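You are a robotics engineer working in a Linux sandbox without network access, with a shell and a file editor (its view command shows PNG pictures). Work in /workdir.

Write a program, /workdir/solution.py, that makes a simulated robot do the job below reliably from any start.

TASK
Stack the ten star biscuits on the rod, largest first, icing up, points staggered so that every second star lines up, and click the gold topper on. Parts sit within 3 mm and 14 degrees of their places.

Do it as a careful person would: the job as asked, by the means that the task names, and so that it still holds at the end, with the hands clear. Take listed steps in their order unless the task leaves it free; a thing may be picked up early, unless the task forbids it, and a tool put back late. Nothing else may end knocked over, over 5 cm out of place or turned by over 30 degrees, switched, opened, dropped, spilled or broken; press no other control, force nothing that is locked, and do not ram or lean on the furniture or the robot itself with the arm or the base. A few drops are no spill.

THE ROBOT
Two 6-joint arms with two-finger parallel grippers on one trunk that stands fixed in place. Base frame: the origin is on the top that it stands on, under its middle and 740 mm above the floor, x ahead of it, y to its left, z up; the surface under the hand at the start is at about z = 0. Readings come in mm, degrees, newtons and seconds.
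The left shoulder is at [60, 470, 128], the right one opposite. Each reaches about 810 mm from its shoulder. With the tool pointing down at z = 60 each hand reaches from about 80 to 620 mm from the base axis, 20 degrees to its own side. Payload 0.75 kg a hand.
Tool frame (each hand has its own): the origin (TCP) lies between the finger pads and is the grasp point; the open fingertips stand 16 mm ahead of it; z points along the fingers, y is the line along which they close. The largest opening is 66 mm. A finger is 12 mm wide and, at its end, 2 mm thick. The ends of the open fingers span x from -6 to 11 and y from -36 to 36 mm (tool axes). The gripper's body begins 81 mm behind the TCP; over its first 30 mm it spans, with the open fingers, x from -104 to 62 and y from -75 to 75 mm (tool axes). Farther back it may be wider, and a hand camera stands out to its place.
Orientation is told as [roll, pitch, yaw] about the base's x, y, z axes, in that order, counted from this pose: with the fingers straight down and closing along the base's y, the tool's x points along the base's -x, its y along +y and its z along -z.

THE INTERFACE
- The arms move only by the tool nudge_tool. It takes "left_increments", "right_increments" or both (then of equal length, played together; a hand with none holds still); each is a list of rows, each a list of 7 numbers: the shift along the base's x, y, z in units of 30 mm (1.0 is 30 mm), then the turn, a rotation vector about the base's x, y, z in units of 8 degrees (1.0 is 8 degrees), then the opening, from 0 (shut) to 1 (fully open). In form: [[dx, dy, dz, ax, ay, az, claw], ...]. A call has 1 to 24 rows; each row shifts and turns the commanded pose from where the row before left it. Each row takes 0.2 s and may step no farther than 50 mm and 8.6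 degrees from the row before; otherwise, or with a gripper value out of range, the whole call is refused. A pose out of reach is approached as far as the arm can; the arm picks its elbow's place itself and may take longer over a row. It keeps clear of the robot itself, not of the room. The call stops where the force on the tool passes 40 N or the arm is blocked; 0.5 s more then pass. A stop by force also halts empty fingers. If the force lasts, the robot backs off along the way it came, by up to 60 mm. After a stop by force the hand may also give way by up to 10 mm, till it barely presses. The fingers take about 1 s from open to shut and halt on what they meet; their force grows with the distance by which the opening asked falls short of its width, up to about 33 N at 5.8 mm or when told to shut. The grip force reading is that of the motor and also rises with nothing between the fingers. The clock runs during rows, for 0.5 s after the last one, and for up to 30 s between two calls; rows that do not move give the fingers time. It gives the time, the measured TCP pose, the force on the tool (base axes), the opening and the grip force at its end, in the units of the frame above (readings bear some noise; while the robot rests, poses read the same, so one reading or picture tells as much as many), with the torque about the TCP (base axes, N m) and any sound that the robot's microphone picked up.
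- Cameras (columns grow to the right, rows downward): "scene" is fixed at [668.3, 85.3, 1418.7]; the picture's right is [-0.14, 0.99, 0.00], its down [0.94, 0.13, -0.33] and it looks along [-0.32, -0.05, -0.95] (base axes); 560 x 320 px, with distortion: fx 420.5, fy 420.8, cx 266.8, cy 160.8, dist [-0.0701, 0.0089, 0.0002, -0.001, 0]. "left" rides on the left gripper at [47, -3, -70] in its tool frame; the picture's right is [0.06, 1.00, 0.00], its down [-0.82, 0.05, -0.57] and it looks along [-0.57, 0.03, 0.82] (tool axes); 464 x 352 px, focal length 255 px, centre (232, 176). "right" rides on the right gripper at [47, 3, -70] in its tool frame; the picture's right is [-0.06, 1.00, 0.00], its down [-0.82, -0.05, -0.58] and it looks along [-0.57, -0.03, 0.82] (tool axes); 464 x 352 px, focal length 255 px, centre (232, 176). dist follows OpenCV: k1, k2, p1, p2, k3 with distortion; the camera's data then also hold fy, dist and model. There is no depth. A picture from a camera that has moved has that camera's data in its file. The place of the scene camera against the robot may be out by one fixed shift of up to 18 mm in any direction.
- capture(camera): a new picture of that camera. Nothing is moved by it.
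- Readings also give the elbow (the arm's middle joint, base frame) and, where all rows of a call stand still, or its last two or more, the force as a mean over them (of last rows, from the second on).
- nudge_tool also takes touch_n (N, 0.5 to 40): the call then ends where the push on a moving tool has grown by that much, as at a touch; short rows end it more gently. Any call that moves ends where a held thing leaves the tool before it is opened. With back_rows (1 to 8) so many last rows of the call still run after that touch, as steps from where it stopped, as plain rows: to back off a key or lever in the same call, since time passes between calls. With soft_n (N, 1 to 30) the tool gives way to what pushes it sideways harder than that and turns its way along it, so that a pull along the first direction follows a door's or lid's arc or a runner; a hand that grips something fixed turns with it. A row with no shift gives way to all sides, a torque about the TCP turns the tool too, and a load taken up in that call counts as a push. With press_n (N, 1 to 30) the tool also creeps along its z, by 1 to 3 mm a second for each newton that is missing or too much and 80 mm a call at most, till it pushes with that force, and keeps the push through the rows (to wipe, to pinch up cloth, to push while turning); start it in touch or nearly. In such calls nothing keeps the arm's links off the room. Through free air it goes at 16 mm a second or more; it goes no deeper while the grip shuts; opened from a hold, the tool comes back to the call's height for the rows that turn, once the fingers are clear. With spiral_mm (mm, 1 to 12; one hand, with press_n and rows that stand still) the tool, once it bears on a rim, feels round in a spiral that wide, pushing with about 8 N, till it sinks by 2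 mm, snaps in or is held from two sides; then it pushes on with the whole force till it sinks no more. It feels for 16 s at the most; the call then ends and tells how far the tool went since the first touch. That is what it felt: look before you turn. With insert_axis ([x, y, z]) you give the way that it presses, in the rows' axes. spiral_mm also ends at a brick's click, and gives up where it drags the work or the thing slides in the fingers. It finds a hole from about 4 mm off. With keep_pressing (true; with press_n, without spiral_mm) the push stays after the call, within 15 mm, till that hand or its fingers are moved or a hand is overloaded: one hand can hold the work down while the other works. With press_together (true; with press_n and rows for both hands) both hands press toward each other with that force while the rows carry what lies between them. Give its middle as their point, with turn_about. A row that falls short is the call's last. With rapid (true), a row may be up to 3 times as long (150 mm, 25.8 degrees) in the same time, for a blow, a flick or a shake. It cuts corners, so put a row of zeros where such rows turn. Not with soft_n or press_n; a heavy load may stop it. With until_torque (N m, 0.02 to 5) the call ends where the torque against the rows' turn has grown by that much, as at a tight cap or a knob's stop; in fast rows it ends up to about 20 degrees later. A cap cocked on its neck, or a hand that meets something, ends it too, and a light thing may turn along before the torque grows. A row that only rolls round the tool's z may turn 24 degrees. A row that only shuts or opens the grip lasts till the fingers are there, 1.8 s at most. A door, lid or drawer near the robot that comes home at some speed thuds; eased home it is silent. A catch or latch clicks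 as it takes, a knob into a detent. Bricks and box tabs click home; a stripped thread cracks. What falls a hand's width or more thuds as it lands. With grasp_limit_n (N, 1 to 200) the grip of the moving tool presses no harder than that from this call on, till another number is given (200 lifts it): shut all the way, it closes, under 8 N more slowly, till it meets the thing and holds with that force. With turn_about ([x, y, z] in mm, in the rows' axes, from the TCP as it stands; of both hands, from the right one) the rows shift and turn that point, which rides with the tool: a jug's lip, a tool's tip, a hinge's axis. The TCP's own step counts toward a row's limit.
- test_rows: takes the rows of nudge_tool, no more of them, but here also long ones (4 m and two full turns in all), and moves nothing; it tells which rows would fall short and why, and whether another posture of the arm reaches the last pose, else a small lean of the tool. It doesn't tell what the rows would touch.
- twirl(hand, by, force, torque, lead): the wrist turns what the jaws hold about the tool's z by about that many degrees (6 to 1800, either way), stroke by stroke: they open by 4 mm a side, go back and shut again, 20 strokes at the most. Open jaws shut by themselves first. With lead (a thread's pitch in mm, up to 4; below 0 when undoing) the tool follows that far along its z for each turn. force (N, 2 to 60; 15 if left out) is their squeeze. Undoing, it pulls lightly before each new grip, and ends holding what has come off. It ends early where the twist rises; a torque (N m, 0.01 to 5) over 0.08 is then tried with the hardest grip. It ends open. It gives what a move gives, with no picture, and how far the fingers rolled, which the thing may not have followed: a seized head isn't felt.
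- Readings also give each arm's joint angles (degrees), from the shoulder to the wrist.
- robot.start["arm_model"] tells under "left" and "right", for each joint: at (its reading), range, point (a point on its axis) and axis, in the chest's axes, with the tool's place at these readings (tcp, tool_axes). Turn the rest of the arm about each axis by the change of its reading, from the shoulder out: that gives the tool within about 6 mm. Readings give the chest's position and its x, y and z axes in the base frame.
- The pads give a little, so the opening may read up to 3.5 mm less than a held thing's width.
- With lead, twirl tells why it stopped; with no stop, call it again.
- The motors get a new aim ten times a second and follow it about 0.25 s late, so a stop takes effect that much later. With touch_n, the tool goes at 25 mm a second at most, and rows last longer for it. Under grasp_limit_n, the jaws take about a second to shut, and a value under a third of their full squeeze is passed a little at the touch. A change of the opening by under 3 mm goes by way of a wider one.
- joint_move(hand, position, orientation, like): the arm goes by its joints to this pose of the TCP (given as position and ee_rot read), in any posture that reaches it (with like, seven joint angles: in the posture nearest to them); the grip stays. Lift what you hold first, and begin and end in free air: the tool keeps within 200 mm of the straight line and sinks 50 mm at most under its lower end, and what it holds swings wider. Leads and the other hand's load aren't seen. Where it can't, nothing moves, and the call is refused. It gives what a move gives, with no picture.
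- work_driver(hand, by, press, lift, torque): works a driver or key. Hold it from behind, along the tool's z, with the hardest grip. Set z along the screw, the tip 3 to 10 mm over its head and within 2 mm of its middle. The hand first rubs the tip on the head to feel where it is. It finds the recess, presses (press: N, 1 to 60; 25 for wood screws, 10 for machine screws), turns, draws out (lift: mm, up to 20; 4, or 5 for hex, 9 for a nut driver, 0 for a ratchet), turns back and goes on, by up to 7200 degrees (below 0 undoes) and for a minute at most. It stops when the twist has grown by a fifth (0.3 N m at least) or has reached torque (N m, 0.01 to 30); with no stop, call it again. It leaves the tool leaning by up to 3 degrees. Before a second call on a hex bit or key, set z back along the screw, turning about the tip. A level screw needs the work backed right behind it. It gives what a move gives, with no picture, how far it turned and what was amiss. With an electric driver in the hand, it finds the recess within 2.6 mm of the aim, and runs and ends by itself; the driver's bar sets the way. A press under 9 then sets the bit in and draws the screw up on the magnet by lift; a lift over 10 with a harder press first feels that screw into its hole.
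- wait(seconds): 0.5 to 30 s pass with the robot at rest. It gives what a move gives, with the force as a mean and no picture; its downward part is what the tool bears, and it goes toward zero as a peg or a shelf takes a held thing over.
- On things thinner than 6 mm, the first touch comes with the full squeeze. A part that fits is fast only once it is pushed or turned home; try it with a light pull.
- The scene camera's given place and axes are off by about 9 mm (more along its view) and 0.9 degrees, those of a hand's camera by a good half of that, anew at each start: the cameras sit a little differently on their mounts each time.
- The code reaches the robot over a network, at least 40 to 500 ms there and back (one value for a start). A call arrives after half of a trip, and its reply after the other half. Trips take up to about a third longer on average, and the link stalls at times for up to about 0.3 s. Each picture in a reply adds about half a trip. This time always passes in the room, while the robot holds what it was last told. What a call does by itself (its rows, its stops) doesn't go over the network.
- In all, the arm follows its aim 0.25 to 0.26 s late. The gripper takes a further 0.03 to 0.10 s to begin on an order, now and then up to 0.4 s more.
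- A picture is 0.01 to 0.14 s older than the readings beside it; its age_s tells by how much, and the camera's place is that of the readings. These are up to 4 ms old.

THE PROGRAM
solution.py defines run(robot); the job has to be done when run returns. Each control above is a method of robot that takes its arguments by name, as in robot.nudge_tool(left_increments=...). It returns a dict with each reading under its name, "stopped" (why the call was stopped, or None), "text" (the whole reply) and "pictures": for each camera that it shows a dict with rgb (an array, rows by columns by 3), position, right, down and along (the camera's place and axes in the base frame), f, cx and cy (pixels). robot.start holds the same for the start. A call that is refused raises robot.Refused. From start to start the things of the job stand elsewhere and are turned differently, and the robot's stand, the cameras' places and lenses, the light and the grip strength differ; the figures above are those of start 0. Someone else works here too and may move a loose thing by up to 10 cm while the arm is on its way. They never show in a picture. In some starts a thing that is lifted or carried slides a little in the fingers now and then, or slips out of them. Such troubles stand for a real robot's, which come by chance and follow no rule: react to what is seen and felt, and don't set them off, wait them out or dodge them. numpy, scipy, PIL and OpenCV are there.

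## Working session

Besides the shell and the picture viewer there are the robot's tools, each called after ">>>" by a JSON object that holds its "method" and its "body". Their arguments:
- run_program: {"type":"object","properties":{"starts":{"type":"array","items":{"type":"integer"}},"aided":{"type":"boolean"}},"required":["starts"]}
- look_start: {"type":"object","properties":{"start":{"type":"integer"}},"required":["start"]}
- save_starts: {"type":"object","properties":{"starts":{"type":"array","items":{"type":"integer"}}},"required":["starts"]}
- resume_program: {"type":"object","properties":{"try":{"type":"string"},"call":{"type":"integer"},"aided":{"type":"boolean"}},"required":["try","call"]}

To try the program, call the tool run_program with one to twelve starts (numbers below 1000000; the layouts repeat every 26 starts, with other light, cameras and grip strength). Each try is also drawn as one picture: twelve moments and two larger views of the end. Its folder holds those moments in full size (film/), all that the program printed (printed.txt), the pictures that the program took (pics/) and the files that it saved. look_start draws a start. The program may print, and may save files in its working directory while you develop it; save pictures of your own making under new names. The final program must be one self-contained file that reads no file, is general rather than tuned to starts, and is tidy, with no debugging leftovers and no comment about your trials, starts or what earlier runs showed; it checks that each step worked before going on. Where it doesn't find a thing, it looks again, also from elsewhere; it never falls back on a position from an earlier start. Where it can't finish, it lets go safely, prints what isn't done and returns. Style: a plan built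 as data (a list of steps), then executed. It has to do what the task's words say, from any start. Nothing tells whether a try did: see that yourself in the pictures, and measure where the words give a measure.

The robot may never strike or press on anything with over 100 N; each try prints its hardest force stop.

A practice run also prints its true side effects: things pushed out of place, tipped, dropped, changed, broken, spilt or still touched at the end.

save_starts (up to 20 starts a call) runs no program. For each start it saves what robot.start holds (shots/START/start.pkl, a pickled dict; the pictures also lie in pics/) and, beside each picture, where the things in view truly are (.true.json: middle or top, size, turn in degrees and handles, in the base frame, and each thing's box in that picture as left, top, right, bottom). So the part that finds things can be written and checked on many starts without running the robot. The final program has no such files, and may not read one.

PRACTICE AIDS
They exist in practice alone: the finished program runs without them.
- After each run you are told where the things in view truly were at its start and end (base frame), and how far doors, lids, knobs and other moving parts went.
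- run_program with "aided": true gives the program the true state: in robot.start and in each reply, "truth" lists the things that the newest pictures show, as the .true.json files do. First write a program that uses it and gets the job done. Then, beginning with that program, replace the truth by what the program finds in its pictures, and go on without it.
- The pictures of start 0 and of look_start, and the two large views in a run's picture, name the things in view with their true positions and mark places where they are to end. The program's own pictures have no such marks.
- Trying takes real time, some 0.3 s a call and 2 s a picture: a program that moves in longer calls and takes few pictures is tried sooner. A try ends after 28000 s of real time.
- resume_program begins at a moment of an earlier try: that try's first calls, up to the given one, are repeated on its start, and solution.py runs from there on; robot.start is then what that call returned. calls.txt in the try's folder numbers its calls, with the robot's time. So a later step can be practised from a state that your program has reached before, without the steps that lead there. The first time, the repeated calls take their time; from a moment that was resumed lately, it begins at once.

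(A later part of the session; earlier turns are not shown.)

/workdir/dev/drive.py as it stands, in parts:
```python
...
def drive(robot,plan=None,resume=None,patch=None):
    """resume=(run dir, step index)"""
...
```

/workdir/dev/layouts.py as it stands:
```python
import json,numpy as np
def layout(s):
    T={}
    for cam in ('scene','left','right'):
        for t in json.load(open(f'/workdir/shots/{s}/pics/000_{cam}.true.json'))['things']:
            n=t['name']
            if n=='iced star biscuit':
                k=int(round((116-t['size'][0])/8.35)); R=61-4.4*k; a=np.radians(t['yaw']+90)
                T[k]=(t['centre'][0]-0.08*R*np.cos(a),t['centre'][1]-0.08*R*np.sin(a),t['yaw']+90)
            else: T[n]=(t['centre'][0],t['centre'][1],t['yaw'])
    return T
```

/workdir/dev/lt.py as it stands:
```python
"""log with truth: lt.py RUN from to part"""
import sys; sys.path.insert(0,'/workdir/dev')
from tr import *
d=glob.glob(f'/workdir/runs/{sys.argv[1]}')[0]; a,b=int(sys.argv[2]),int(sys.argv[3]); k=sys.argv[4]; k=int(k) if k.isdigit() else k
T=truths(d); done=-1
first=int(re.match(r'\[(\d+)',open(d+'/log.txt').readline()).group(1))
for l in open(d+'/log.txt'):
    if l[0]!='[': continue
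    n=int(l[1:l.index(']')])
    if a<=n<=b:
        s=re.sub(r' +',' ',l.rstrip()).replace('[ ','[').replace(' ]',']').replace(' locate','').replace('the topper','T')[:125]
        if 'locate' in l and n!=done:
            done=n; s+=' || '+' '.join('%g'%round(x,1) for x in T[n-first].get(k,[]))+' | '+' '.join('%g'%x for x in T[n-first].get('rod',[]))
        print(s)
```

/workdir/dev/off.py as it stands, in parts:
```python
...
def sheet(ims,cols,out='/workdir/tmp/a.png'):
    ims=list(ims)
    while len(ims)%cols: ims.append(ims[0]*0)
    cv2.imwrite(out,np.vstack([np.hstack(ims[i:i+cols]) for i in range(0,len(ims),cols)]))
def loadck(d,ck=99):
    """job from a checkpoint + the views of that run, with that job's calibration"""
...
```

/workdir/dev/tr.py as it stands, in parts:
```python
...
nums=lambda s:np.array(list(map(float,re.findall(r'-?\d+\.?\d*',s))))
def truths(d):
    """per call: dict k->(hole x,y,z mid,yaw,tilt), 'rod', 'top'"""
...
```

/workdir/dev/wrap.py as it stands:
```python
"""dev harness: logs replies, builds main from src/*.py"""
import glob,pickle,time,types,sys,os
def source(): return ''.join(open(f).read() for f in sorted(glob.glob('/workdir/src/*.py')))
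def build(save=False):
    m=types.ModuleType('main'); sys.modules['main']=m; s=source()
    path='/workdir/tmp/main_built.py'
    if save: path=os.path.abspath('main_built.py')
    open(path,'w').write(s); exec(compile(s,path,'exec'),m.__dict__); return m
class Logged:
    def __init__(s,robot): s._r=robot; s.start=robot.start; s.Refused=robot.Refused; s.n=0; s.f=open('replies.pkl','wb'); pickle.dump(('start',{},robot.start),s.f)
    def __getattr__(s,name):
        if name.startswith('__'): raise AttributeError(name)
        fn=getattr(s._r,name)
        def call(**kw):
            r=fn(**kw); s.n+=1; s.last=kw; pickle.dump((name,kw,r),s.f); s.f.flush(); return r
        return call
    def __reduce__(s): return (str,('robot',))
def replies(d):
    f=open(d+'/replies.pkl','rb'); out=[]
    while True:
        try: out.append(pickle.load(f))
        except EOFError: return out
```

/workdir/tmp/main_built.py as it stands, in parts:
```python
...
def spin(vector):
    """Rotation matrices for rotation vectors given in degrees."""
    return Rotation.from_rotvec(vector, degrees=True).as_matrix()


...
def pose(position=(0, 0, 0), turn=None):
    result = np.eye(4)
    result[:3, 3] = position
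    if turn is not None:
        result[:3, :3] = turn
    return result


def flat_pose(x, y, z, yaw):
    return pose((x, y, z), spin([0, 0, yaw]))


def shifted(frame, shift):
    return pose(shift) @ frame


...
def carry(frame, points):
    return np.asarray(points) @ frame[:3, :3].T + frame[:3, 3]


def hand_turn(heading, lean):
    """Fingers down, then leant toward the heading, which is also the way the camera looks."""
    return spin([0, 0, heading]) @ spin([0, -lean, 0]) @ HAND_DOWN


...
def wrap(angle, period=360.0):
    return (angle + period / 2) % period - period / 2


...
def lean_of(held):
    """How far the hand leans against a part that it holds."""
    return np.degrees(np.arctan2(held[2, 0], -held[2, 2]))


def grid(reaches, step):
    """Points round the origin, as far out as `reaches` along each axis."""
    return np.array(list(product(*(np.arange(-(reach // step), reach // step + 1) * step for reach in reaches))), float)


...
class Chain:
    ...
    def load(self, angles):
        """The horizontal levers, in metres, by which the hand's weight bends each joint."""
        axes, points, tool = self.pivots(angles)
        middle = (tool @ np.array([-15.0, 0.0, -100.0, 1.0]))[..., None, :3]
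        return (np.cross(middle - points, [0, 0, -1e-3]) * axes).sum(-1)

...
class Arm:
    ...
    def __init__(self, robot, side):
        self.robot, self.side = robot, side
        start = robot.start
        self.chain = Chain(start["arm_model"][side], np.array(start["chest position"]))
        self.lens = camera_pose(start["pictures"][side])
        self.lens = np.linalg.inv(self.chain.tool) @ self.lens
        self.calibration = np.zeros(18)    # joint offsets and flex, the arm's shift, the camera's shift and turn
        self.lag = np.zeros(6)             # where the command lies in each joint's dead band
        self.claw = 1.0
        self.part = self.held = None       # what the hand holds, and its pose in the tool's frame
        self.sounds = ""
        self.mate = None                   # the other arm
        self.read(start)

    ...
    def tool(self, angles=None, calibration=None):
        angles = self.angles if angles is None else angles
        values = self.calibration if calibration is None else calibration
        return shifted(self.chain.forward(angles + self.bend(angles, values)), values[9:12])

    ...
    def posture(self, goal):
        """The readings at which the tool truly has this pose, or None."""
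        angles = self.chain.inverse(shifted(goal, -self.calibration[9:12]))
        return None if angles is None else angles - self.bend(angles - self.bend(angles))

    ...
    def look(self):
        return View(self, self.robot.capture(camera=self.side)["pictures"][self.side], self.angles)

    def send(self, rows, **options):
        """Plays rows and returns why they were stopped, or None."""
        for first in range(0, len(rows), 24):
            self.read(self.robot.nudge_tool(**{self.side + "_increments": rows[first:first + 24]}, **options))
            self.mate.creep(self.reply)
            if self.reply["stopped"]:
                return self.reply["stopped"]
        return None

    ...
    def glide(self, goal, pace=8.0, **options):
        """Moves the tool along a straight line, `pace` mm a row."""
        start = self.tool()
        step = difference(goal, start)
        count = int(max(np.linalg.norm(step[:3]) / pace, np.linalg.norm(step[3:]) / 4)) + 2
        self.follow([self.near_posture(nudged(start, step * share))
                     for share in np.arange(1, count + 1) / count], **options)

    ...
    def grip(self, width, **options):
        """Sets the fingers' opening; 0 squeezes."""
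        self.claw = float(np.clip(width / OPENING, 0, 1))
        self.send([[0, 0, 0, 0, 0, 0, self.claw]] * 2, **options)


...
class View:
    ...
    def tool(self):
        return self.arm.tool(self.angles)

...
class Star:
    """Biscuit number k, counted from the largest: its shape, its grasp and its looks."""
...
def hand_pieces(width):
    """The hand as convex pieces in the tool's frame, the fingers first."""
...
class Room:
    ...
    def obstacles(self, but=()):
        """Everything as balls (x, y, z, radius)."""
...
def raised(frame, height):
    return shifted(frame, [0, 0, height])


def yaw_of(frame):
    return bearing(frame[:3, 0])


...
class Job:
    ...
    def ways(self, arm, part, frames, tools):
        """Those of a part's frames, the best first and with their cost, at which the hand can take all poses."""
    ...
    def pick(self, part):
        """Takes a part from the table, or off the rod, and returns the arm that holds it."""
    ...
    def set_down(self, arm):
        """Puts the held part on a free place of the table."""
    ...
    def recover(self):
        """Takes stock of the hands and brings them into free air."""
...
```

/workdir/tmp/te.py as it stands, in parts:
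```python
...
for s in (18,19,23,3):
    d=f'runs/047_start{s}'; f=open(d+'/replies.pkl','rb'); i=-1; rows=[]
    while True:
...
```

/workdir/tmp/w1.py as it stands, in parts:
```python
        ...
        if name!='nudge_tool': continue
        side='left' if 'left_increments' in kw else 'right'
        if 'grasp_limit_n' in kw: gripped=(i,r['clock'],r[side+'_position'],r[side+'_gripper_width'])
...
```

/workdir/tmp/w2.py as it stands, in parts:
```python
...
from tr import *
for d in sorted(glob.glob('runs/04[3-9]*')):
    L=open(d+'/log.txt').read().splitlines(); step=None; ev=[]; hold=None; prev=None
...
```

```bash
cd /workdir
cat > dev/flip.py <<'EOF'
"""flip rig: picks each star and somersaults it; truth tells the outcome"""
import numpy as np, drive
def plan(m):
    from main import pose,spin,carry,hand_turn,PINCH,TIP_RADIUS,THICK,lean_of,hand_pieces,raised,shifted,grid,flat_pose,Trouble
    def somersault(arm,end=128,press=1.5):
        star=arm.part; pinch=carry(np.linalg.inv(arm.held),PINCH); body=np.vstack(hand_pieces(66)[2:])
        def hand(pitch,lean):
            turn=spin([0,pitch,0]); low=(star.corners@turn.T); low=low[low[:,2].argmin()]
            spot=turn@pinch-low+[-TIP_RADIUS[star.k],0,-press]; spot[1]=0
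            return pose(spot-hand_turn(0,lean)@PINCH,hand_turn(0,lean))
        lean=next(l for l in range(-70,0,2) if carry(hand(end,l),body)[:,2].min()>8)
        first=lean_of(arm.held)-lean
        return [hand(p,lean) for p in np.linspace(first,max(first,end),4)],lean,first
    def flip(job,k):
        star=job.stars[k]
        if not star.tight: star.lean=42
        try:
            arm=job.pick(star)
            tools,lean,first=somersault(arm); tools=[raised(tools[0],40)]+tools+[shifted(tools[-1],[25,0,25])]
            balls=job.room.obstacles(); R=TIP_RADIUS[k]
            spots=[s for s in grid((200,360,0),40)[:,:2]+[300,0] if (np.linalg.norm(balls[:,:2]-s,axis=1)-balls[:,3]).min()>R+25]
            options=[]
            for s in sorted(spots,key=lambda s:np.linalg.norm(s-arm.tool()[:2,3])):
                options+=job.ways(arm,star,[flat_pose(*s,0,y) for y in range(0,360,30)],tools)[:1]
                if any(c<3+len(options) for c,_ in options) or len(options)>30: break
            cost,frame=min(options,key=lambda o:o[0])
            m.log('FLIP',k,arm.side,'rel %.0f lean %d first %.0f cost %.1f'%(lean_of(arm.held),lean,first,cost),frame[:2,3],m.yaw_of(frame))
            job.room.go(arm,arm.posture(frame@tools[0])); arm.look()
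            arm.glide(frame@raised(tools[1],8)); 
            for t in tools[1:-1]: arm.glide(frame@t,2); arm.look()
            arm.grip(66); arm.look(); arm.part=None
            arm.glide(frame@tools[-1],4); arm.glide(raised(arm.tool(),60)); 
            job.room.loose[star]=frame
            job.room.go(arm,arm.posture(frame@pose([-20,0,170],hand_turn(0,0))) if arm.posture(frame@pose([-20,0,170],hand_turn(0,0))) is not None else arm.angles); arm.look()
            job.robot.capture(camera='scene'); m.log('FLIPPED',k)
        except Trouble:
            job.recover()
            for a in job.arms:
                if a.part: job.set_down(a)
    return [('survey',)]+[(flip,k) for k in (0,1,3,6,9)]
EOF
cat > solution.py <<'EOF'
import sys; sys.path.insert(0,'/workdir/dev'); import drive, flip
def run(robot): drive.drive(robot,flip.plan,('048_start%d'%which(robot),1))
def which(robot):
    import pickle,numpy as np,wrap
    for s in (0,1,3,5,10):
        n,job=pickle.load(open(f'/workdir/runs/048_start{s}/ck1.pkl','rb'))
EOF
cat > solution.py <<'EOF'
import sys; sys.path.insert(0,'/workdir/dev'); import drive, flip
def run(robot): drive.drive(robot,flip.plan)
EOF
```

```text
(no output)
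```

>>> {"method": "run_program", "body": {"starts": [0,1,5,10], "aided": true}}

```text
start 0: the program ran to its end; ended at 134 s after 84 calls; force stops 0; side effects: none; picture: runs/049_start0/film.png
truly, at the start (base frame, mm): biscuit tree stand middle [200.0, -87.0, 77.0], turned -86.0 degrees; iced star biscuit middle [484.0, -401.0, 6.0], turned 91.0 degrees; iced star biscuit middle [317.0, 77.0, 6.0], turned 42.0 degrees; iced star biscuit middle [341.0, 425.0, 6.0], turned -68.0 degrees; iced star biscuit middle [461.0, -251.0, 6.0], turned 82.0 degrees; iced star biscuit middle [315.0, 236.0, 6.0], turned -167.0 degrees; iced star biscuit middle [342.0, -280.0, 6.0], turned 93.0 degrees; iced star biscuit middle [522.0, -59.0, 6.0], turned 62.0 degrees; iced star biscuit middle [344.0, -176.0, 6.0], turned 177.0 degrees; iced star biscuit middle [419.0, -45.0, 6.0], turned -62.0 degrees; iced star biscuit middle [458.0, -142.0, 6.0], turned 166.0 degrees; star topper middle [305.0, -42.0, 23.0], turned 88.0 degrees
truly, at the end (base frame, mm): biscuit tree stand middle [199.0, -140.0, 77.0], turned -84.0 degrees; iced star biscuit middle [172.0, -331.0, 55.0], turned -30.0 degrees; iced star biscuit middle [317.0, 77.0, 6.0], turned 42.0 degrees; iced star biscuit middle [341.0, 425.0, 6.0], turned -68.0 degrees; iced star biscuit middle [461.0, -251.0, 6.0], turned 82.0 degrees; iced star biscuit middle [315.0, 236.0, 6.0], turned -167.0 degrees; iced star biscuit middle [342.0, -280.0, 6.0], turned 93.0 degrees; iced star biscuit middle [522.0, -59.0, 6.0], turned 62.0 degrees; iced star biscuit middle [344.0, -176.0, 6.0], turned 177.0 degrees; iced star biscuit middle [419.0, -45.0, 6.0], turned -62.0 degrees; iced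 star biscuit middle [458.0, -142.0, 6.0], turned 166.0 degrees; star topper middle [305.0, -42.0, 23.0], turned 88.0 degrees; separator plate middle [180.0, 800.0, 24.0], turned -90.0 degrees
80 the right arm was stopped: stopped in row 11 (right hand): the held thing left the tool; the commanded pose is now the measured one
failed at <function plan.<locals>.flip at 0x7f8287139120> [1] KeyError(<main.Star object at 0x7f828783b0e0>)

start 1: the program ran to its end; ended at 157 s after 83 calls; force stops 0; side effects: none; picture: runs/049_start1/film.png
truly, at the start (base frame, mm): biscuit tree stand middle [263.0, 5.0, 77.0], turned 15.0 degrees; iced star biscuit middle [304.0, -345.0, 6.0], turned 157.0 degrees; iced star biscuit middle [212.0, 190.0, 6.0], turned -32.0 degrees; iced star biscuit middle [488.0, 380.0, 6.0], turned 16.0 degrees; iced star biscuit middle [490.0, -117.0, 6.0], turned 128.0 degrees; iced star biscuit middle [289.0, 383.0, 6.0], turned -109.0 degrees; iced star biscuit middle [101.0, -31.0, 6.0], turned 10.0 degrees; iced star biscuit middle [447.0, 87.0, 6.0], turned 127.0 degrees; iced star biscuit middle [170.0, -178.0, 6.0], turned 68.0 degrees; iced star biscuit middle [430.0, 272.0, 6.0], turned -100.0 degrees; iced star biscuit middle [344.0, 244.0, 6.0], turned 4.0 degrees; star topper middle [-30.0, 93.0, 23.0], turned -89.0 degrees
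truly, at the end (base frame, mm): biscuit tree stand middle [263.0, 5.0, 77.0], turned 15.0 degrees; iced star biscuit middle [186.0, -332.0, 6.0], turned -160.0 degrees; iced star biscuit middle [212.0, 190.0, 6.0], turned -32.0 degrees; iced star biscuit middle [488.0, 380.0, 6.0], turned 16.0 degrees; iced star biscuit middle [490.0, -117.0, 6.0], turned 128.0 degrees; iced star biscuit middle [289.0, 383.0, 6.0], turned -109.0 degrees; iced star biscuit middle [101.0, -31.0, 6.0], turned 10.0 degrees; iced star biscuit middle [447.0, 87.0, 6.0], turned 127.0 degrees; iced star biscuit middle [170.0, -178.0, 6.0], turned 68.0 degrees; iced star biscuit middle [430.0, 272.0, 6.0], turned -100.0 degrees; iced star biscuit middle [344.0, 244.0, 6.0], turned 4.0 degrees; star topper middle [-30.0, 93.0, 23.0], turned -89.0 degrees
79 the right arm was stopped: stopped in row 6 (right hand): the held thing left the tool; the commanded pose is now the measured one
failed at <function plan.<locals>.flip at 0x7f130ff3d260> [1] KeyError(<main.Star object at 0x7f131066f0e0>)

start 5: the program ran to its end; ended at 138 s after 81 calls; force stops 0; side effects: none; picture: runs/049_start5/film.png
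truly, at the start (base frame, mm): biscuit tree stand middle [198.0, -62.0, 77.0], turned -96.0 degrees; iced star biscuit middle [238.0, -452.0, 6.0], turned -41.0 degrees; iced star biscuit middle [180.0, 109.0, 6.0], turned 123.0 degrees; iced star biscuit middle [250.0, 403.0, 6.0], turned 71.0 degrees; iced star biscuit middle [510.0, -118.0, 6.0], turned 151.0 degrees; iced star biscuit middle [55.0, 270.0, 6.0], turned 42.0 degrees; iced star biscuit middle [370.0, -141.0, 6.0], turned 149.0 degrees; iced star biscuit middle [451.0, 68.0, 6.0], turned 48.0 degrees; iced star biscuit middle [438.0, -290.0, 6.0], turned -116.0 degrees; iced star biscuit middle [326.0, 232.0, 6.0], turned 26.0 degrees; iced star biscuit middle [319.0, 66.0, 6.0], turned -96.0 degrees; star topper middle [194.0, -271.0, 23.0], turned 97.0 degrees
truly, at the end (base frame, mm): biscuit tree stand middle [198.0, -62.0, 77.0], turned -96.0 degrees; iced star biscuit middle [245.0, -383.0, 52.0], turned 59.0 degrees; iced star biscuit middle [180.0, 109.0, 6.0], turned 123.0 degrees; iced star biscuit middle [250.0, 403.0, 6.0], turned 71.0 degrees; iced star biscuit middle [510.0, -118.0, 6.0], turned 151.0 degrees; iced star biscuit middle [55.0, 270.0, 6.0], turned 42.0 degrees; iced star biscuit middle [370.0, -141.0, 6.0], turned 149.0 degrees; iced star biscuit middle [451.0, 68.0, 6.0], turned 48.0 degrees; iced star biscuit middle [438.0, -290.0, 6.0], turned -116.0 degrees; iced star biscuit middle [326.0, 232.0, 6.0], turned 26.0 degrees; iced star biscuit middle [319.0, 66.0, 6.0], turned -96.0 degrees; star topper middle [194.0, -271.0, 23.0], turned 97.0 degrees
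77 the right arm was stopped: stopped in row 9 (right hand): the held thing left the tool; the commanded pose is now the measured one
failed at <function plan.<locals>.flip at 0x7fd671f91120> [1] KeyError(<main.Star object at 0x7fd67264b0e0>)

start 10: the program ran to its end; ended at 193 s after 101 calls; force stops 0; side effects: none; picture: runs/049_start10/film.png
truly, at the start (base frame, mm): biscuit tree stand middle [264.0, -29.0, 77.0], turned -92.0 degrees; iced star biscuit middle [53.0, -279.0, 6.0], turned 133.0 degrees; iced star biscuit middle [182.0, 195.0, 6.0], turned -71.0 degrees; iced star biscuit middle [417.0, 314.0, 6.0], turned -8.0 degrees; iced star biscuit middle [470.0, -211.0, 6.0], turned 51.0 degrees; iced star biscuit middle [224.0, 342.0, 6.0], turned 174.0 degrees; iced star biscuit middle [550.0, -20.0, 6.0], turned -14.0 degrees; iced star biscuit middle [396.0, -34.0, 6.0], turned 83.0 degrees; iced star biscuit middle [376.0, -326.0, 6.0], turned 14.0 degrees; iced star biscuit middle [378.0, 99.0, 6.0], turned -58.0 degrees; iced star biscuit middle [279.0, -170.0, 6.0], turned -81.0 degrees; star topper middle [248.0, -230.0, 23.0], turned 115.0 degrees
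truly, at the end (base frame, mm): biscuit tree stand middle [264.0, -29.0, 77.0], turned -92.0 degrees; iced star biscuit middle [38.0, -292.0, 6.0], turned 130.0 degrees; iced star biscuit middle [182.0, 195.0, 6.0], turned -71.0 degrees; iced star biscuit middle [417.0, 314.0, 6.0], turned -8.0 degrees; iced star biscuit middle [470.0, -211.0, 6.0], turned 51.0 degrees; iced star biscuit middle [224.0, 342.0, 6.0], turned 174.0 degrees; iced star biscuit middle [550.0, -20.0, 6.0], turned -14.0 degrees; iced star biscuit middle [396.0, -34.0, 6.0], turned 83.0 degrees; iced star biscuit middle [376.0, -326.0, 6.0], turned 14.0 degrees; iced star biscuit middle [378.0, 99.0, 6.0], turned -58.0 degrees; iced star biscuit middle [279.0, -170.0, 6.0], turned -81.0 degrees; star topper middle [248.0, -230.0, 23.0], turned 115.0 degrees
95 the fingers do not go into the notches of star 1
failed at <function plan.<locals>.flip at 0x7ff0f8221120> [1] KeyError(<main.Star object at 0x7ff0f853f0e0>)
```

```bash
cd /workdir && for s in 0 1 5; do python dev/lt.py 049_start$s 70 84 0 | tail -12 | cut -c1-170; echo; done; python dev/lt.py 049_start10 62 101 0 | cut -c1-175 | head -40
```

```text
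[70] glide z=69.3 err [-1.4 -0.4 -4.5 -0.4 0.7 0.2] F [-1.3 0.1 -9.3]
[71] star 1 [473.5 -392.3 40.5 -0.2 0. -34.9] 1.00 in hand [17.1 -0. -25.2 -0. 2.1 -0.1] w 65.5 || 475.9 -394.9 45 181 1 | 199 -140 77 -84 0
[71] FLIP 0 right rel 26 lean -64 first 90 cost 0.1 [220. -360.] -30.00000000000003
[75] glide z=85.5 err [-0.6 -0.2 -0.7 -0. -0.3 0.] F [3. -0.3 5.2]
[76] glide z=77.5 err [-2.3 -1.5 0.7 -0. 0.4 0.1] F [2.1 0.6 12.9]
[78] glide z=75.9 err [-2.8 -1.8 0.5 0.1 0.9 0.] F [-9.2 -0.5 6.1]
[80] TROUBLE the right arm was stopped: stopped in row 11 (right hand): the held thing left the tool; the commanded pose is n
[81] grip 0.0 -> 11.0 32.9
[82] grip 66.0 -> 65.7 0.1
[83] glide z=86.1 err [-0.9 -1.1 -0.2 -0.1 0.2 0.2] F [-1.9 0.5 -9.2]
[84] glide z=105.2 err [-0.2 -0.6 -1.6 -0.1 0.4 -0.] F [-11.3 1.1 0.6]
[84] === step 2 [1]

[70] star 1 [299.6 -341.4 42.8 -0.3 0. -43.6] 1.00 in hand [17.1 0. -25.1 0.3 2.8 0.3] w 65.6 || 301.1 -337.6 49 245 0 | 263 5 77 15 0
[70] FLIP 0 right rel 27 lean -64 first 91 cost 0.1 [300. -320.] 0.0
[74] glide z=85.5 err [-0. 0.4 0. 0.1 -0.1 0.1] F [2.8 0.7 5.7]
[75] glide z=77.5 err [-0.4 -0.6 1.5 0.1 -0.1 0.4] F [3.7 2. 8.2]
[77] glide z=76.0 err [-0. -1. 0.1 -0. 0.2 -0.1] F [-10.4 -3.5 4.8]
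[79] TROUBLE the right arm was stopped: stopped in row 6 (right hand): the held thing left the tool; the commanded pose is no
[80] grip 0.0 -> 0.1 16.4
[81] grip 66.0 -> 66.2 0.1
[82] glide z=87.5 err [-0.7 -0.1 -0.6 -0.1 0. -0.1] F [0. -0.9 -7.8]
[83] glide z=106.4 err [-0.2 1.5 -1.1 -0.2 0.3 0.] F [-13.1 -3.6 0.8]
[83] === step 2 [1]

[72] glide z=85.7 err [-0.1 0.6 0.5 0.1 -0. 0.] F [3.9 2.7 4.8]
[73] glide z=77.7 err [-0. 0.5 1.8 0.1 -0.2 0.1] F [3.4 3. 9.3]
[75] glide z=76.2 err [-2.3 0.5 1.5 0.1 0.6 0.3] F [-8.6 -7.5 12.7]
[77] TROUBLE the right arm was stopped: stopped in row 9 (right hand): the held thing left the tool; the commanded pose is no
[78] grip 0.0 -> 11.1 28.8
[79] grip 66.0 -> 66.0 0.0
[80] glide z=86.5 err [-0.5 0.3 -0.4 0.1 0.2 0.2] F [-2.2 -2.3 -8.4]
[81] glide z=105.4 err [-0.8 -0.4 -1.2 -0.1 0.4 0.2] F [-9.7 -9.4 1.1]
[81] === step 2 [1]

[62] plunge 3.0 err [-1.4 1.7 1.4 0.7 0.2 0.8] F [-4.4 -0.5 17.5]
[63] plunge 3.0 err [-1.5 1.6 0.9 0.1 -0.2 1.3] F [-2.4 -5.9 23.6]
[64] glide z=42.8 err [0.7 1.2 1.8 0.6 0.4 -0.4] F [-2.1 0.3 -6.6]
[65] star 1 [60.7 -276.5 -1.7 -0.1 -0.9 7.2] 1.00 in hand [10.8 -11.8 -48.4 -5.1 10.2 0.9] w 65.9 || 56.6 -275.7 6 223 0 | 264 -29 77 -92 0
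[66] plunge -4.5 err [0.3 2.8 2.6 1.4 0.7 -1.2] F [1. -2.6 7.8]
[67] star 1 [60.8 -276.9 -1.6 -0.1 -1. 6.9] 0.98 in hand [8.1 -3.2 -35.2 -1.5 12.3 1.1] w 66.0 || 56.6 -275.7 6 223 0 | 264 -29 77 -92 0
[72] centre err [-0.9 2. 2.6 0.9 0.5 -0.6] q [127. -4. 147. -33. 63. 143.]
[73] plunge 3.0 err [0.9 -0.5 -1.7 -0.3 -0.5 -0.3] F [2. -2.9 10.2]
[74] glide z=25.7 err [4.3 -1.2 2.3 -0.5 -8.7 -0.6] F [-6.6 7.6 -3.1]
[75] star 1 [61.3 -277.7 -1.1 -0.2 -1.2 6.9] 0.98 in hand [11.1 0.5 -30.5 0.1 10.5 0.6] w 65.9 || 57.6 -276.7 6 223 0 | 264 -29 77 -92 0
[76] glide z=23.1 err [3.9 -0.9 4.5 -0.4 -8.5 -0.5] F [-6.1 6.2 -1.6]
[77] glide z=23.1 err [6.8 -3. 4.5 -0.5 -10.7 -0.5] F [-5.8 5.5 -4.3]
[78] star 1 [62.2 -280.4 -1.6 0. -1. 7.3] 0.98 in hand [12.3 0.5 -31.1 0.4 12.7 1.] w 65.9 || 58.6 -278.7 6 223 0 | 264 -29 77 -92 0
[79] glide z=21.9 err [2.2 -0.5 5.7 -0.6 -10.7 -0.9] F [-5.3 5.4 -4.5]
[80] glide z=21.9 err [2.6 -0.1 7.6 -0.4 -10.7 -1.] F [-5.9 5.7 -3.4]
[81] star 1 [60.3 -280.5 -1.2 -0.1 -1.1 7.1] 0.96 in hand [14.5 0.5 -33.1 0.1 12.6 0.8] w 65.9 || 56.6 -278.7 6 223 0 | 264 -29 77 -92 0
[82] glide z=21.5 err [3.3 -2. 5.7 -0.9 -10.5 -1.1] F [-5.5 4.5 0.7]
[83] glide z=21.5 err [3.1 -2.8 5.4 -0.7 -10. -1.2] F [-6.5 5.5 -3.6]
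[84] star 1 [56.8 -284.3 -1.3 0. -1.1 5.3] 0.88 in hand [13.8 -0.1 -30.3 0.5 11.9 -0.6] w 65.9 || 52.7 -282.8 6 221 0 | 264 -29 77 -92 0
[85] glide z=20.5 err [5.6 -6.1 5.7 -1.4 -12. -1.2] F [-5.9 4.5 -0.4]
[86] glide z=20.5 err [12.7 -6.7 6. -1.5 -12.1 -1.2] F [1.8 1.3 -3.4]
[87] star 1 [61. -291.1 -1.1 -0.3 -0.7 3.5] 0.84 in hand [12.3 0. -29.6 0.9 14.4 -0.4] w 65.9 || 57.7 -288.9 6 220 0 | 264 -29 77 -92 0
[88] glide z=20.0 err [2.1 0.2 6.8 -1.3 -12.2 0.5] F [1.3 0.7 -2.2]
[89] glide z=20.0 err [2.2 1.9 6.4 -1. -13.1 0.8] F [-5.6 5.8 -0.8]
[90] star 1 [54.2 -289.6 -1.4 0. -1.1 4.1] 0.93 in hand [13.2 0.1 -30.2 1. 15. -0.1] w 65.9 || 50.7 -287.9 6 220 0 | 264 -29 77 -92 0
[91] glide z=18.9 err [2.9 -0.5 6.5 -1.6 -14.3 0.5] F [-5.3 1.8 4.7]
[92] glide z=18.9 err [2.2 0.9 6.4 -1.1 -13.3 0.6] F [-6.9 4.5 -2.9]
[93] star 1 [45.7 -289.6 -1.6 -0.1 -1.1 4.1] 0.68 in hand [12.7 -0.1 -29.2 1. 15.1 -0.5] w 66.1 || 41.7 -287.9 6 220 0 | 264 -29 77 -92 0
[94] glide z=17.9 err [4.5 -2. 6.8 -2. -13.6 0.5] F [-4.6 4.7 5.4]
[95] glide z=17.9 err [6.4 -3.1 5.9 -2.4 -13.6 0.5] F [-2.8 3.6 4.6]
[95] TROUBLE the fingers do not go into the notches of star 1
[96] glide z=22.2 err [3.5 -2.4 3.5 -2.1 -12.9 -0.4] F [6.2 -4.2 5.7]
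[97] glide z=25.4 err [-0.2 -0.3 1.4 0.2 -0.4 -0.2] F [-6.9 5.5 -6.2]
[98] glide z=35.4 err [-0.2 0.2 -0.1 0.1 -0. -0.2] F [1.4 -1.3 -8.8]
[99] star 1 [45.3 -290.2 -1.4 -0.2 -1.1 3.9] 0.81 in hand [3. -0.7 -41.5 -0.4 22.9 -0.1] w 66.1 || 41.7 -288.9 6 220 0 | 264 -29 77 -92 0
[100] glide z=51.3 err [-0.3 0.3 -0.6 0.2 0.5 -0.1] F [1.5 -0.1 -9.4]
[101] glide z=81.2 err [0.1 -1.1 0.9 -0. 0. -0.1] F [1.7 0.4 -7.6]
[101] === step 2 [1]
```

```bash
cd /workdir && python - <<'EOF'
import sys; sys.path.insert(0,'/workdir/dev')
from off import *
from tr import truths
ims=[]
for s in (0,1,5):
    job,views=loadck(f'049_start{s}'); T=truths(f'runs/049_start{s}')
    ns=sorted(views)[-3:]
    for n in ns:
        im=views[n].rgb.astype(np.uint8)[:,:,::-1].copy(); cv2.putText(im,f'{s}:{n}',(5,18),0,.6,(0,0,255),2); ims.append(im)
    print(s,[ (n,T[n].get(0)) for n in range(ns[0],len(T)) if 0 in T[n]][:7])
sheet(ims,3)
rep=wrap.replies('runs/049_start10')
print(rep[74][2]['text'][:900])
print(np.array(rep[0][2]['arm_model']['right']['range']))
EOF
grep -a "centre\|choose" runs/048_start10/log.txt | head -4; grep -a "choose" runs/049_start10/log.txt | head
```

```text
0 [(74, array([ 173.18, -334.51,  111.  ,  149.  ,   90.  ])), (75, array([ 169.18, -333.51,   71.  ,  149.  ,   91.  ])), (76, array([ 167.18, -333.51,   65.  ,  149.  ,   91.  ])), (77, array([ 167.18, -333.51,   65.  ,  149.  ,   91.  ])), (78, array([ 177.79, -341.07,   65.  ,  141.  ,  102.  ])), (79, array([ 177.79, -341.07,   64.  ,  141.  ,  102.  ])), (80, array([ 171.41, -333.14,   56.  ,   58.  ,   91.  ]))]
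1 [(73, array([ 232.15, -320.51,   97.  ,    6.  ,   92.  ])), (74, array([ 232.13, -321.26,   66.  ,    3.  ,   91.  ])), (75, array([ 232.13, -322.26,   59.  ,    3.  ,   91.  ])), (76, array([ 232.13, -322.26,   59.  ,    3.  ,   91.  ])), (77, array([ 244.91, -324.66,   59.  ,   33.  ,  102.  ])), (78, array([ 244.91, -324.66,   59.  ,   33.  ,  102.  ])), (79, array([ 184.33, -327.41,    6.  ,  -70.  ,    0.  ]))]
5 [(71, array([ 227.44, -409.77,  102.  ,  240.  ,   93.  ])), (72, array([ 226.44, -410.77,   72.  ,  240.  ,   92.  ])), (73, array([ 226.44, -410.77,   65.  ,  240.  ,   91.  ])), (74, array([ 226.44, -410.77,   65.  ,  240.  ,   91.  ])), (75, array([ 230.91, -400.51,   65.  ,  247.  ,  101.  ])), (76, array([ 230.91, -400.51,   65.  ,  247.  ,  101.  ])), (77, array([ 249.27, -385.37,   52.  ,  151.  ,   91.  ]))]
clock: 145.6
left_position: [324.1, 471.3, 246.5]
left_ee_rot: [0.5, 0.8, 0.9]
left_wrist_force: [-0.9, -0.6, -0.4]
left_moment: [0.0, -0.02, 0.02]
left_gripper_width: 65.9
left_grip_force: 0.1
left_joint angles: [0.1, -17.4, 0.0, 104.7, -0.5, 93.5, 1.0]
left_elbow: [30.0, 471.7, 432.9]
right_position: [47.8, -292.4, 24.3]
right_ee_rot: [-4.1, -34.5, 7.5]
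right_wrist_force: [-6.6, 7.6, -3.1]
right_moment: [0.0, -0.25, -0.05]
right_gripper_width: 65.9
right_grip_force: 0.1
right_joint angles: [125.4, -3.5, 0.0, 147.5, -31.8, 61.8, 140.9]
right_elbow: [35.9, -436.2, 432.2]
right hand out of reach, approached as far as the arm can: row 2 (row 2: the arm would meet the robot's body; short by 1.0 mm and 3.0 degrees)
right joints allow a turn about the tool's z of: [0.0, 0.0]
chest position: [0.0, -0.0, 127.9]
chest axes: [[1.0, 0.0, 0.0], [0.0, 1.0, 0.0], [0.0, 0.0, 1.0]]
[[-175.  175.]
 [-104.   70.]
 [   0.    0.]
 [   2.  178.]
 [-175.  175.]
 [-105.  126.]
 [-175.  175.]]
[52] choose star 1 right [  60.52 -277.06    0.      0.      0.      6.73] lean 27 cost 10.5
[60]  centre err [-1.8  2.4  3.3  1.   0.2  0.5] q [128.  -3. 147. -34.  64. 143.]
[67]  centre err [-1.2  2.2  2.8  1.9  1.4 -1.1] q [127.  -4. 147. -33.  63. 144.]
[90]  centre err [-0.3  0.6  3.2  1.1 -0.   0.1] q [ 76.  17.  80. -22.  77.  79.]
[52] choose star 1 right [  59.57 -276.39    0.      0.      0.      6.65] lean 27 cost 10.2
    _, arm, frame, lean = self.choose(part, place)
  File "/workdir/runs/049_start10/main_built.py", line 1344, in choose
```

View /workdir/tmp/a.png

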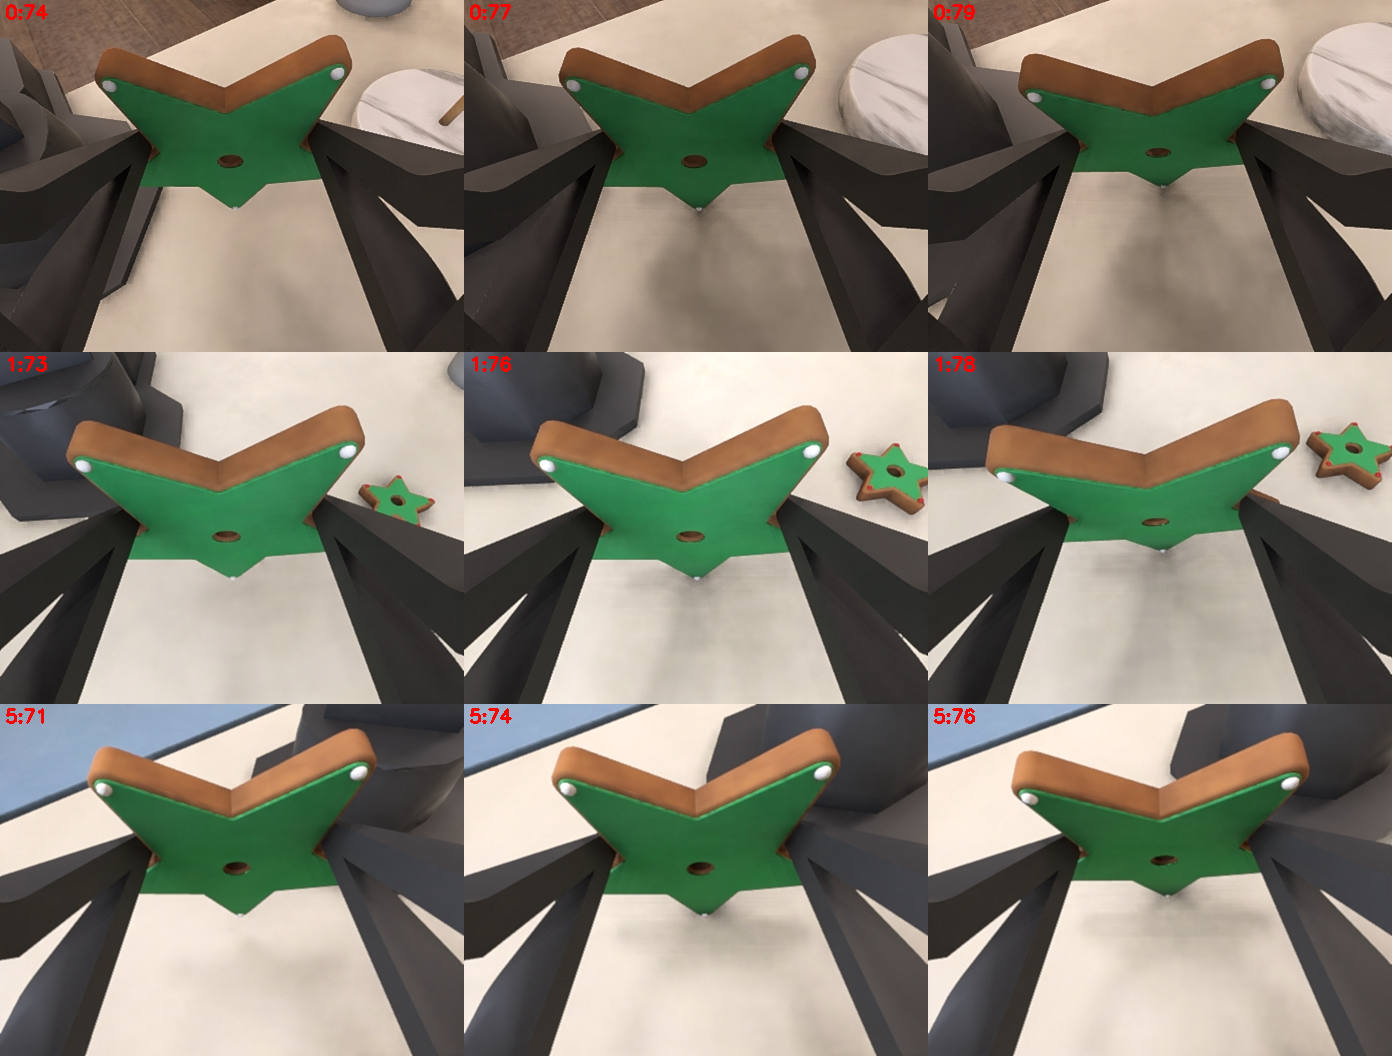

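```bash
cd /workdir && cat > tmp/o1.py <<'EOF'
import sys,re,glob; sys.path.insert(0,'/workdir/dev')
from off import *
out=[]; ok=[]
for d in sorted(glob.glob('runs/04[3-9]*')):
    f=open(d+'/replies.pkl','rb'); i=-1; msgs=[]
    while True:
        try: name,kw,r=pickle.load(f)
        except EOFError: break
        i+=1
        if name!='nudge_tool': continue
        side='left' if 'left_increments' in kw else 'right'
        q=np.array(r[side+'_joint angles'])[m.JOINTS]
        t=[l for l in r['text'].splitlines() if 'out of reach' in l]
        if t: msgs.append((i,side,q,r[side+'_position'],re.sub(r'.*can: ','',t[0]))); out.append((d,i,side,q,t[0]))
        else: ok.append((side,q))
    if msgs:
        print(d[5:],len(msgs))
        for x in msgs[:2]: print('   ',x[0],x[1],x[2].round(),np.round(x[3]),x[4][:130])
pickle.dump((out,ok),open('tmp/o1.pkl','wb'))
EOF
python tmp/o1.py
```

```text
043_start10 1
    64 right [120.  -8. 149. -27.  56. 132.] [  43. -292.   23.] row 1 (row 1: the arm would meet the robot's body; short by 5.0 mm and 1.0 degrees)
047_start19 1
    103 right [ 73.  34.  79. -14.  47.  36.] [257.  57.  45.] row 1 (row 1: the arm can't take that pose from this posture; short by 0.0 mm and 3.0 degrees)
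048_start10 1
    71 right [120.  -9. 149. -27.  56. 131.] [  43. -292.   23.] row 1 (row 1: the arm would meet the robot's body; short by 5.0 mm and 1.0 degrees)
048_start21 1
    161 right [71. 47. 17. -7. 87. 10.] [284. 115. 247.] row 22 (row 22: the arm is stretched; short by 11.0 mm and 3.0 degrees)
049_start10 5
    74 right [125.  -4. 148. -32.  62. 141.] [  48. -292.   24.] row 2 (row 2: the arm would meet the robot's body; short by 1.0 mm and 3.0 degrees)
    76 right [125.  -4. 148. -32.  62. 141.] [  48. -293.   24.] row 1 (row 1: the arm would meet the robot's body; short by 6.0 mm and 6.0 degrees)
```

```bash
cd /workdir && cat > dev/flip.py <<'EOF'
"""flip rig: picks each star and somersaults it; truth tells the outcome"""
import numpy as np, drive
def plan(m):
    from main import pose,spin,carry,hand_turn,PINCH,TIP_RADIUS,THICK,lean_of,hand_pieces,raised,shifted,grid,flat_pose,Trouble
    m.Job.right_yaw=lambda job,s:0
    def somersault(arm,end=130,press=0.5):
        star=arm.part; pinch=carry(np.linalg.inv(arm.held),PINCH); body=np.vstack(hand_pieces(66)[2:])
        def hand(pitch,lean):
            turn=spin([0,pitch,0]); low=(star.corners@turn.T); low=low[low[:,2].argmin()]
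            spot=turn@pinch-low+[-TIP_RADIUS[star.k],0,-press]; spot[1]=0
            return pose(spot-hand_turn(0,lean)@PINCH,hand_turn(0,lean))
        lean=next(l for l in range(-70,0,2) if carry(hand(end,l),body)[:,2].min()>8)
        first=lean_of(arm.held)-lean
        return [hand(p,lean) for p in (first,first+(12 if star.tight else 20),end)],lean,first
    def flip(job,k):
        star=job.stars[k]
        if not star.tight: star.lean=42
        try:
            arm=job.pick(star)
            tools,lean,first=somersault(arm); tools=[raised(tools[0],40)]+tools+[shifted(tools[-1],[30,0,12])]
            balls=job.room.obstacles(); R=TIP_RADIUS[k]
            spots=[s for s in grid((200,360,0),40)[:,:2]+[300,0] if (np.linalg.norm(balls[:,:2]-s,axis=1)-balls[:,3]).min()>R+25]
            options=[]
            for s in sorted(spots,key=lambda s:np.linalg.norm(s-arm.tool()[:2,3])):
                options+=job.ways(arm,star,[flat_pose(*s,0,y) for y in range(0,360,30)],tools)[:1]
                if any(c<3+len(options) for c,_ in options) or len(options)>30: break
            cost,frame=min(options,key=lambda o:o[0])
            m.log('FLIP',k,arm.side,'rel %.0f lean %d first %.0f cost %.1f'%(lean_of(arm.held),lean,first,cost),frame[:2,3],m.yaw_of(frame))
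            job.room.go(arm,arm.posture(frame@tools[0])); arm.look()
            arm.glide(frame@raised(tools[1],8)); 
            for t in tools[1:3]: arm.glide(frame@t,2); arm.look()
            arm.grip(66); arm.look(); arm.part=None
            arm.glide(frame@tools[3],3); arm.look(); arm.glide(frame@tools[4],4); arm.look(); arm.glide(raised(arm.tool(),60)); 
            job.room.loose[star]=frame
            job.robot.capture(camera='scene'); m.log('FLIPPED',k)
            for h in range(0,360,45):
                q=arm.posture(frame@pose([0,0,170],hand_turn(h,0)))
                if q is not None and abs(q[5])<60: job.room.go(arm,q); arm.look(); break
            m.log('SEEN',k)
        except Trouble:
            job.recover()
            for a in job.arms:
                if a.part: job.set_down(a)
    return [('survey',)]+[(flip,k) for k in (0,1,3,5,7,9)]
EOF
cat > tmp/fl.py <<'EOF'
import sys; sys.path.insert(0,'/workdir/dev')
from tr import *
for d in sorted(glob.glob(f'runs/{sys.argv[1]}*')):
    T=truths(d); print(d)
    for l in open(d+'/log.txt'):
        if l[0]!='[': continue
        n=int(l[1:l.index(']')])
        if ' FLIP ' in l: k=int(l.split()[2]); n0=n; head=l.strip()
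        if 'TROUBLE' in l: print('   ',l[:110].strip())
        if 'SEEN' in l:
            spot=nums(head.split('[')[2].split(']')[0]); yaw=float(head.split()[-1]); h=np.array([np.cos(np.radians(yaw)),np.sin(np.radians(yaw))])
            seq=[]
            for i in range(n0+1,n+1):
                if k in T[i]:
                    s='%.0f/%.0f/%.0f'%((T[i][k][:2]-spot)@h,T[i][k][2],T[i][k][4])
                    if not seq or seq[-1]!=s: seq.append(s)
            print('  ',' '.join(head.split()[2:10]),'|',*seq[-7:])
EOF
```

```text
(no output)
```

>>> {"method": "run_program", "body": {"starts": [0,1,5], "aided": true}}

```text
start 0: the program ran to its end; ended at 319 s after 204 calls; force stops 0; side effects: none; picture: runs/050_start0/film.png
truly, at the start (base frame, mm): biscuit tree stand middle [200.0, -87.0, 77.0], turned -86.0 degrees; iced star biscuit middle [484.0, -401.0, 6.0], turned 91.0 degrees; iced star biscuit middle [317.0, 77.0, 6.0], turned 42.0 degrees; iced star biscuit middle [341.0, 425.0, 6.0], turned -68.0 degrees; iced star biscuit middle [461.0, -251.0, 6.0], turned 82.0 degrees; iced star biscuit middle [315.0, 236.0, 6.0], turned -167.0 degrees; iced star biscuit middle [342.0, -280.0, 6.0], turned 93.0 degrees; iced star biscuit middle [522.0, -59.0, 6.0], turned 62.0 degrees; iced star biscuit middle [344.0, -176.0, 6.0], turned 177.0 degrees; iced star biscuit middle [419.0, -45.0, 6.0], turned -62.0 degrees; iced star biscuit middle [458.0, -142.0, 6.0], turned 166.0 degrees; star topper middle [305.0, -42.0, 23.0], turned 88.0 degrees
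truly, at the end (base frame, mm): biscuit tree stand middle [200.0, -87.0, 77.0], turned -86.0 degrees; iced star biscuit middle [158.0, -354.0, 6.0], turned -171.0 degrees; iced star biscuit middle [265.0, 182.0, 11.0], turned 94.0 degrees; iced star biscuit middle [341.0, 425.0, 6.0], turned -68.0 degrees; iced star biscuit middle [452.0, -157.0, 18.0], turned -42.0 degrees; iced star biscuit middle [315.0, 237.0, 6.0], turned -167.0 degrees; iced star biscuit middle [329.0, -248.0, 35.0], turned 57.0 degrees; iced star biscuit middle [522.0, -59.0, 6.0], turned 62.0 degrees; iced star biscuit middle [314.0, 40.0, 22.0], turned -60.0 degrees; iced star biscuit middle [419.0, -45.0, 6.0], turned -62.0 degrees; iced star biscuit middle [457.0, -141.0, 6.0], turned 166.0 degrees; star topper middle [305.0, -42.0, 23.0], turned 88.0 degrees; separator plate middle [180.0, 800.0, 24.0], turned -90.0 degrees
108 the left arm was stopped: stopped in row 9 (left hand): the held thing left the tool; the commanded pose is now the measured one
202 star 10 is not where it was

start 1: the program ran to its end; ended at 411 s after 202 calls; force stops 1, the hardest at 43 N; side effects: none; picture: runs/050_start1/film.png
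truly, at the start (base frame, mm): biscuit tree stand middle [263.0, 5.0, 77.0], turned 15.0 degrees; iced star biscuit middle [304.0, -345.0, 6.0], turned 157.0 degrees; iced star biscuit middle [212.0, 190.0, 6.0], turned -32.0 degrees; iced star biscuit middle [488.0, 380.0, 6.0], turned 16.0 degrees; iced star biscuit middle [490.0, -117.0, 6.0], turned 128.0 degrees; iced star biscuit middle [289.0, 383.0, 6.0], turned -109.0 degrees; iced star biscuit middle [101.0, -31.0, 6.0], turned 10.0 degrees; iced star biscuit middle [447.0, 87.0, 6.0], turned 127.0 degrees; iced star biscuit middle [170.0, -178.0, 6.0], turned 68.0 degrees; iced star biscuit middle [430.0, 272.0, 6.0], turned -100.0 degrees; iced star biscuit middle [344.0, 244.0, 6.0], turned 4.0 degrees; star topper middle [-30.0, 93.0, 23.0], turned -89.0 degrees
truly, at the end (base frame, mm): biscuit tree stand middle [263.0, 5.0, 77.0], turned 15.0 degrees; iced star biscuit middle [226.0, 174.0, 18.0], turned -104.0 degrees; iced star biscuit middle [214.0, 190.0, 6.0], turned -32.0 degrees; iced star biscuit middle [488.0, 380.0, 6.0], turned 16.0 degrees; iced star biscuit middle [456.0, -102.0, 43.0], turned 32.0 degrees; iced star biscuit middle [82.0, 38.0, 33.0], turned 122.0 degrees; iced star biscuit middle [447.0, 87.0, 6.0], turned 127.0 degrees; iced star biscuit middle [227.0, -176.0, 27.0], turned -156.0 degrees; iced star biscuit middle [430.0, 272.0, 6.0], turned -100.0 degrees; iced star biscuit middle [329.0, 263.0, 16.0], turned -119.0 degrees; star topper middle [-30.0, 93.0, 23.0], turned -89.0 degrees
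91 star 2 is not where it was
143 the left arm was stopped: stopped in row 11 (left hand): the force on the tool passed its limit at 43 N (the readings are from after the stop); the commanded pose is now the measured one

start 5: the program ran to its end; ended at 339 s after 206 calls; force stops 0; side effects: none; picture: runs/050_start5/film.png
truly, at the start (base frame, mm): biscuit tree stand middle [198.0, -62.0, 77.0], turned -96.0 degrees; iced star biscuit middle [238.0, -452.0, 6.0], turned -41.0 degrees; iced star biscuit middle [180.0, 109.0, 6.0], turned 123.0 degrees; iced star biscuit middle [250.0, 403.0, 6.0], turned 71.0 degrees; iced star biscuit middle [510.0, -118.0, 6.0], turned 151.0 degrees; iced star biscuit middle [55.0, 270.0, 6.0], turned 42.0 degrees; iced star biscuit middle [370.0, -141.0, 6.0], turned 149.0 degrees; iced star biscuit middle [451.0, 68.0, 6.0], turned 48.0 degrees; iced star biscuit middle [438.0, -290.0, 6.0], turned -116.0 degrees; iced star biscuit middle [326.0, 232.0, 6.0], turned 26.0 degrees; iced star biscuit middle [319.0, 66.0, 6.0], turned -96.0 degrees; star topper middle [194.0, -271.0, 23.0], turned 97.0 degrees
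truly, at the end (base frame, mm): biscuit tree stand middle [198.0, -62.0, 77.0], turned -96.0 degrees; iced star biscuit middle [177.0, 99.0, 18.0], turned 122.0 degrees; iced star biscuit middle [180.0, 109.0, 6.0], turned 123.0 degrees; iced star biscuit middle [250.0, 403.0, 6.0], turned 71.0 degrees; iced star biscuit middle [511.0, -78.0, 43.0], turned 29.0 degrees; iced star biscuit middle [55.0, 270.0, 6.0], turned 42.0 degrees; iced star biscuit middle [362.0, -184.0, 33.0], turned 178.0 degrees; iced star biscuit middle [451.0, 68.0, 6.0], turned 48.0 degrees; iced star biscuit middle [401.0, -277.0, 22.0], turned -110.0 degrees; iced star biscuit middle [326.0, 232.0, 6.0], turned 26.0 degrees; iced star biscuit middle [283.0, 35.0, 16.0], turned -120.0 degrees
89 star 2 is not where it was
```

```bash
cd /workdir && python tmp/fl.py 050
```

```text
runs/050_start0
   0 right rel 26 lean -64 first 90 | -44/65/100 -43/65/101 -15/56/126 19/64/110 19/64/107 22/119/92 -68/47/52
    [108] TROUBLE the left arm was stopped: stopped in row 9 (left hand): the held thing left the tool; the comman
   3 right rel 23 lean -62 first 85 | -37/129/84 -37/84/84 -36/58/86 -37/51/86 -32/51/92 -32/50/90 -29/40/90
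   5 right rel 29 lean -58 first 87 | -26/79/89 -26/48/88 -27/42/88 -24/41/90 -23/41/90 -22/35/90
   7 left rel 42 lean -54 first 96 | -34/72/98 -32/35/98 -32/28/99 -21/28/99 -20/28/99 -28/27/85 -25/22/90
    [202] TROUBLE star 10 is not where it was
runs/050_start1
   0 right rel 27 lean -64 first 91 | -56/59/102 -27/50/128 -27/50/129 5/61/121 6/119/121 -5/147/64 -5/146/65
    [91] TROUBLE star 2 is not where it was
   3 right rel 30 lean -60 first 90 | -40/84/83 -39/89/88 -42/60/90 -42/51/90 -36/51/90 -35/51/90 -34/43/90
    [143] TROUBLE the left arm was stopped: stopped in row 11 (left hand): the force on the tool passed its limit
   7 left rel 35 lean -54 first 89 | -19/55/85 -19/33/84 -19/32/85 -18/32/87 -18/32/88 -17/31/90 -15/27/90
   9 left rel 35 lean -50 first 85 | -23/55/87 -23/26/87 -23/21/87 -23/16/90
runs/050_start5
   0 right rel 27 lean -64 first 91 | -60/72/92 -59/65/92 -48/65/101 -22/54/130 12/66/120 14/125/120 -0/151/62
    [89] TROUBLE star 2 is not where it was
   3 right rel 29 lean -60 first 89 | -32/133/87 -33/87/87 -34/56/89 -33/51/90 -27/51/90 -27/43/90
   5 left rel 36 lean -58 first 94 | -44/40/91 -44/41/91 -28/40/91 -28/39/91 -28/38/90 -22/33/90 -21/33/90
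   7 right rel 35 lean -54 first 89 | -23/65/91 -24/64/91 -24/33/90 -24/27/90 -23/27/91 -23/26/90 -20/22/90
   9 right rel 35 lean -52 first 87 | -12/67/86 -13/61/86 -13/60/86 -14/28/88 -13/23/88 -14/21/89 -14/16/90
```

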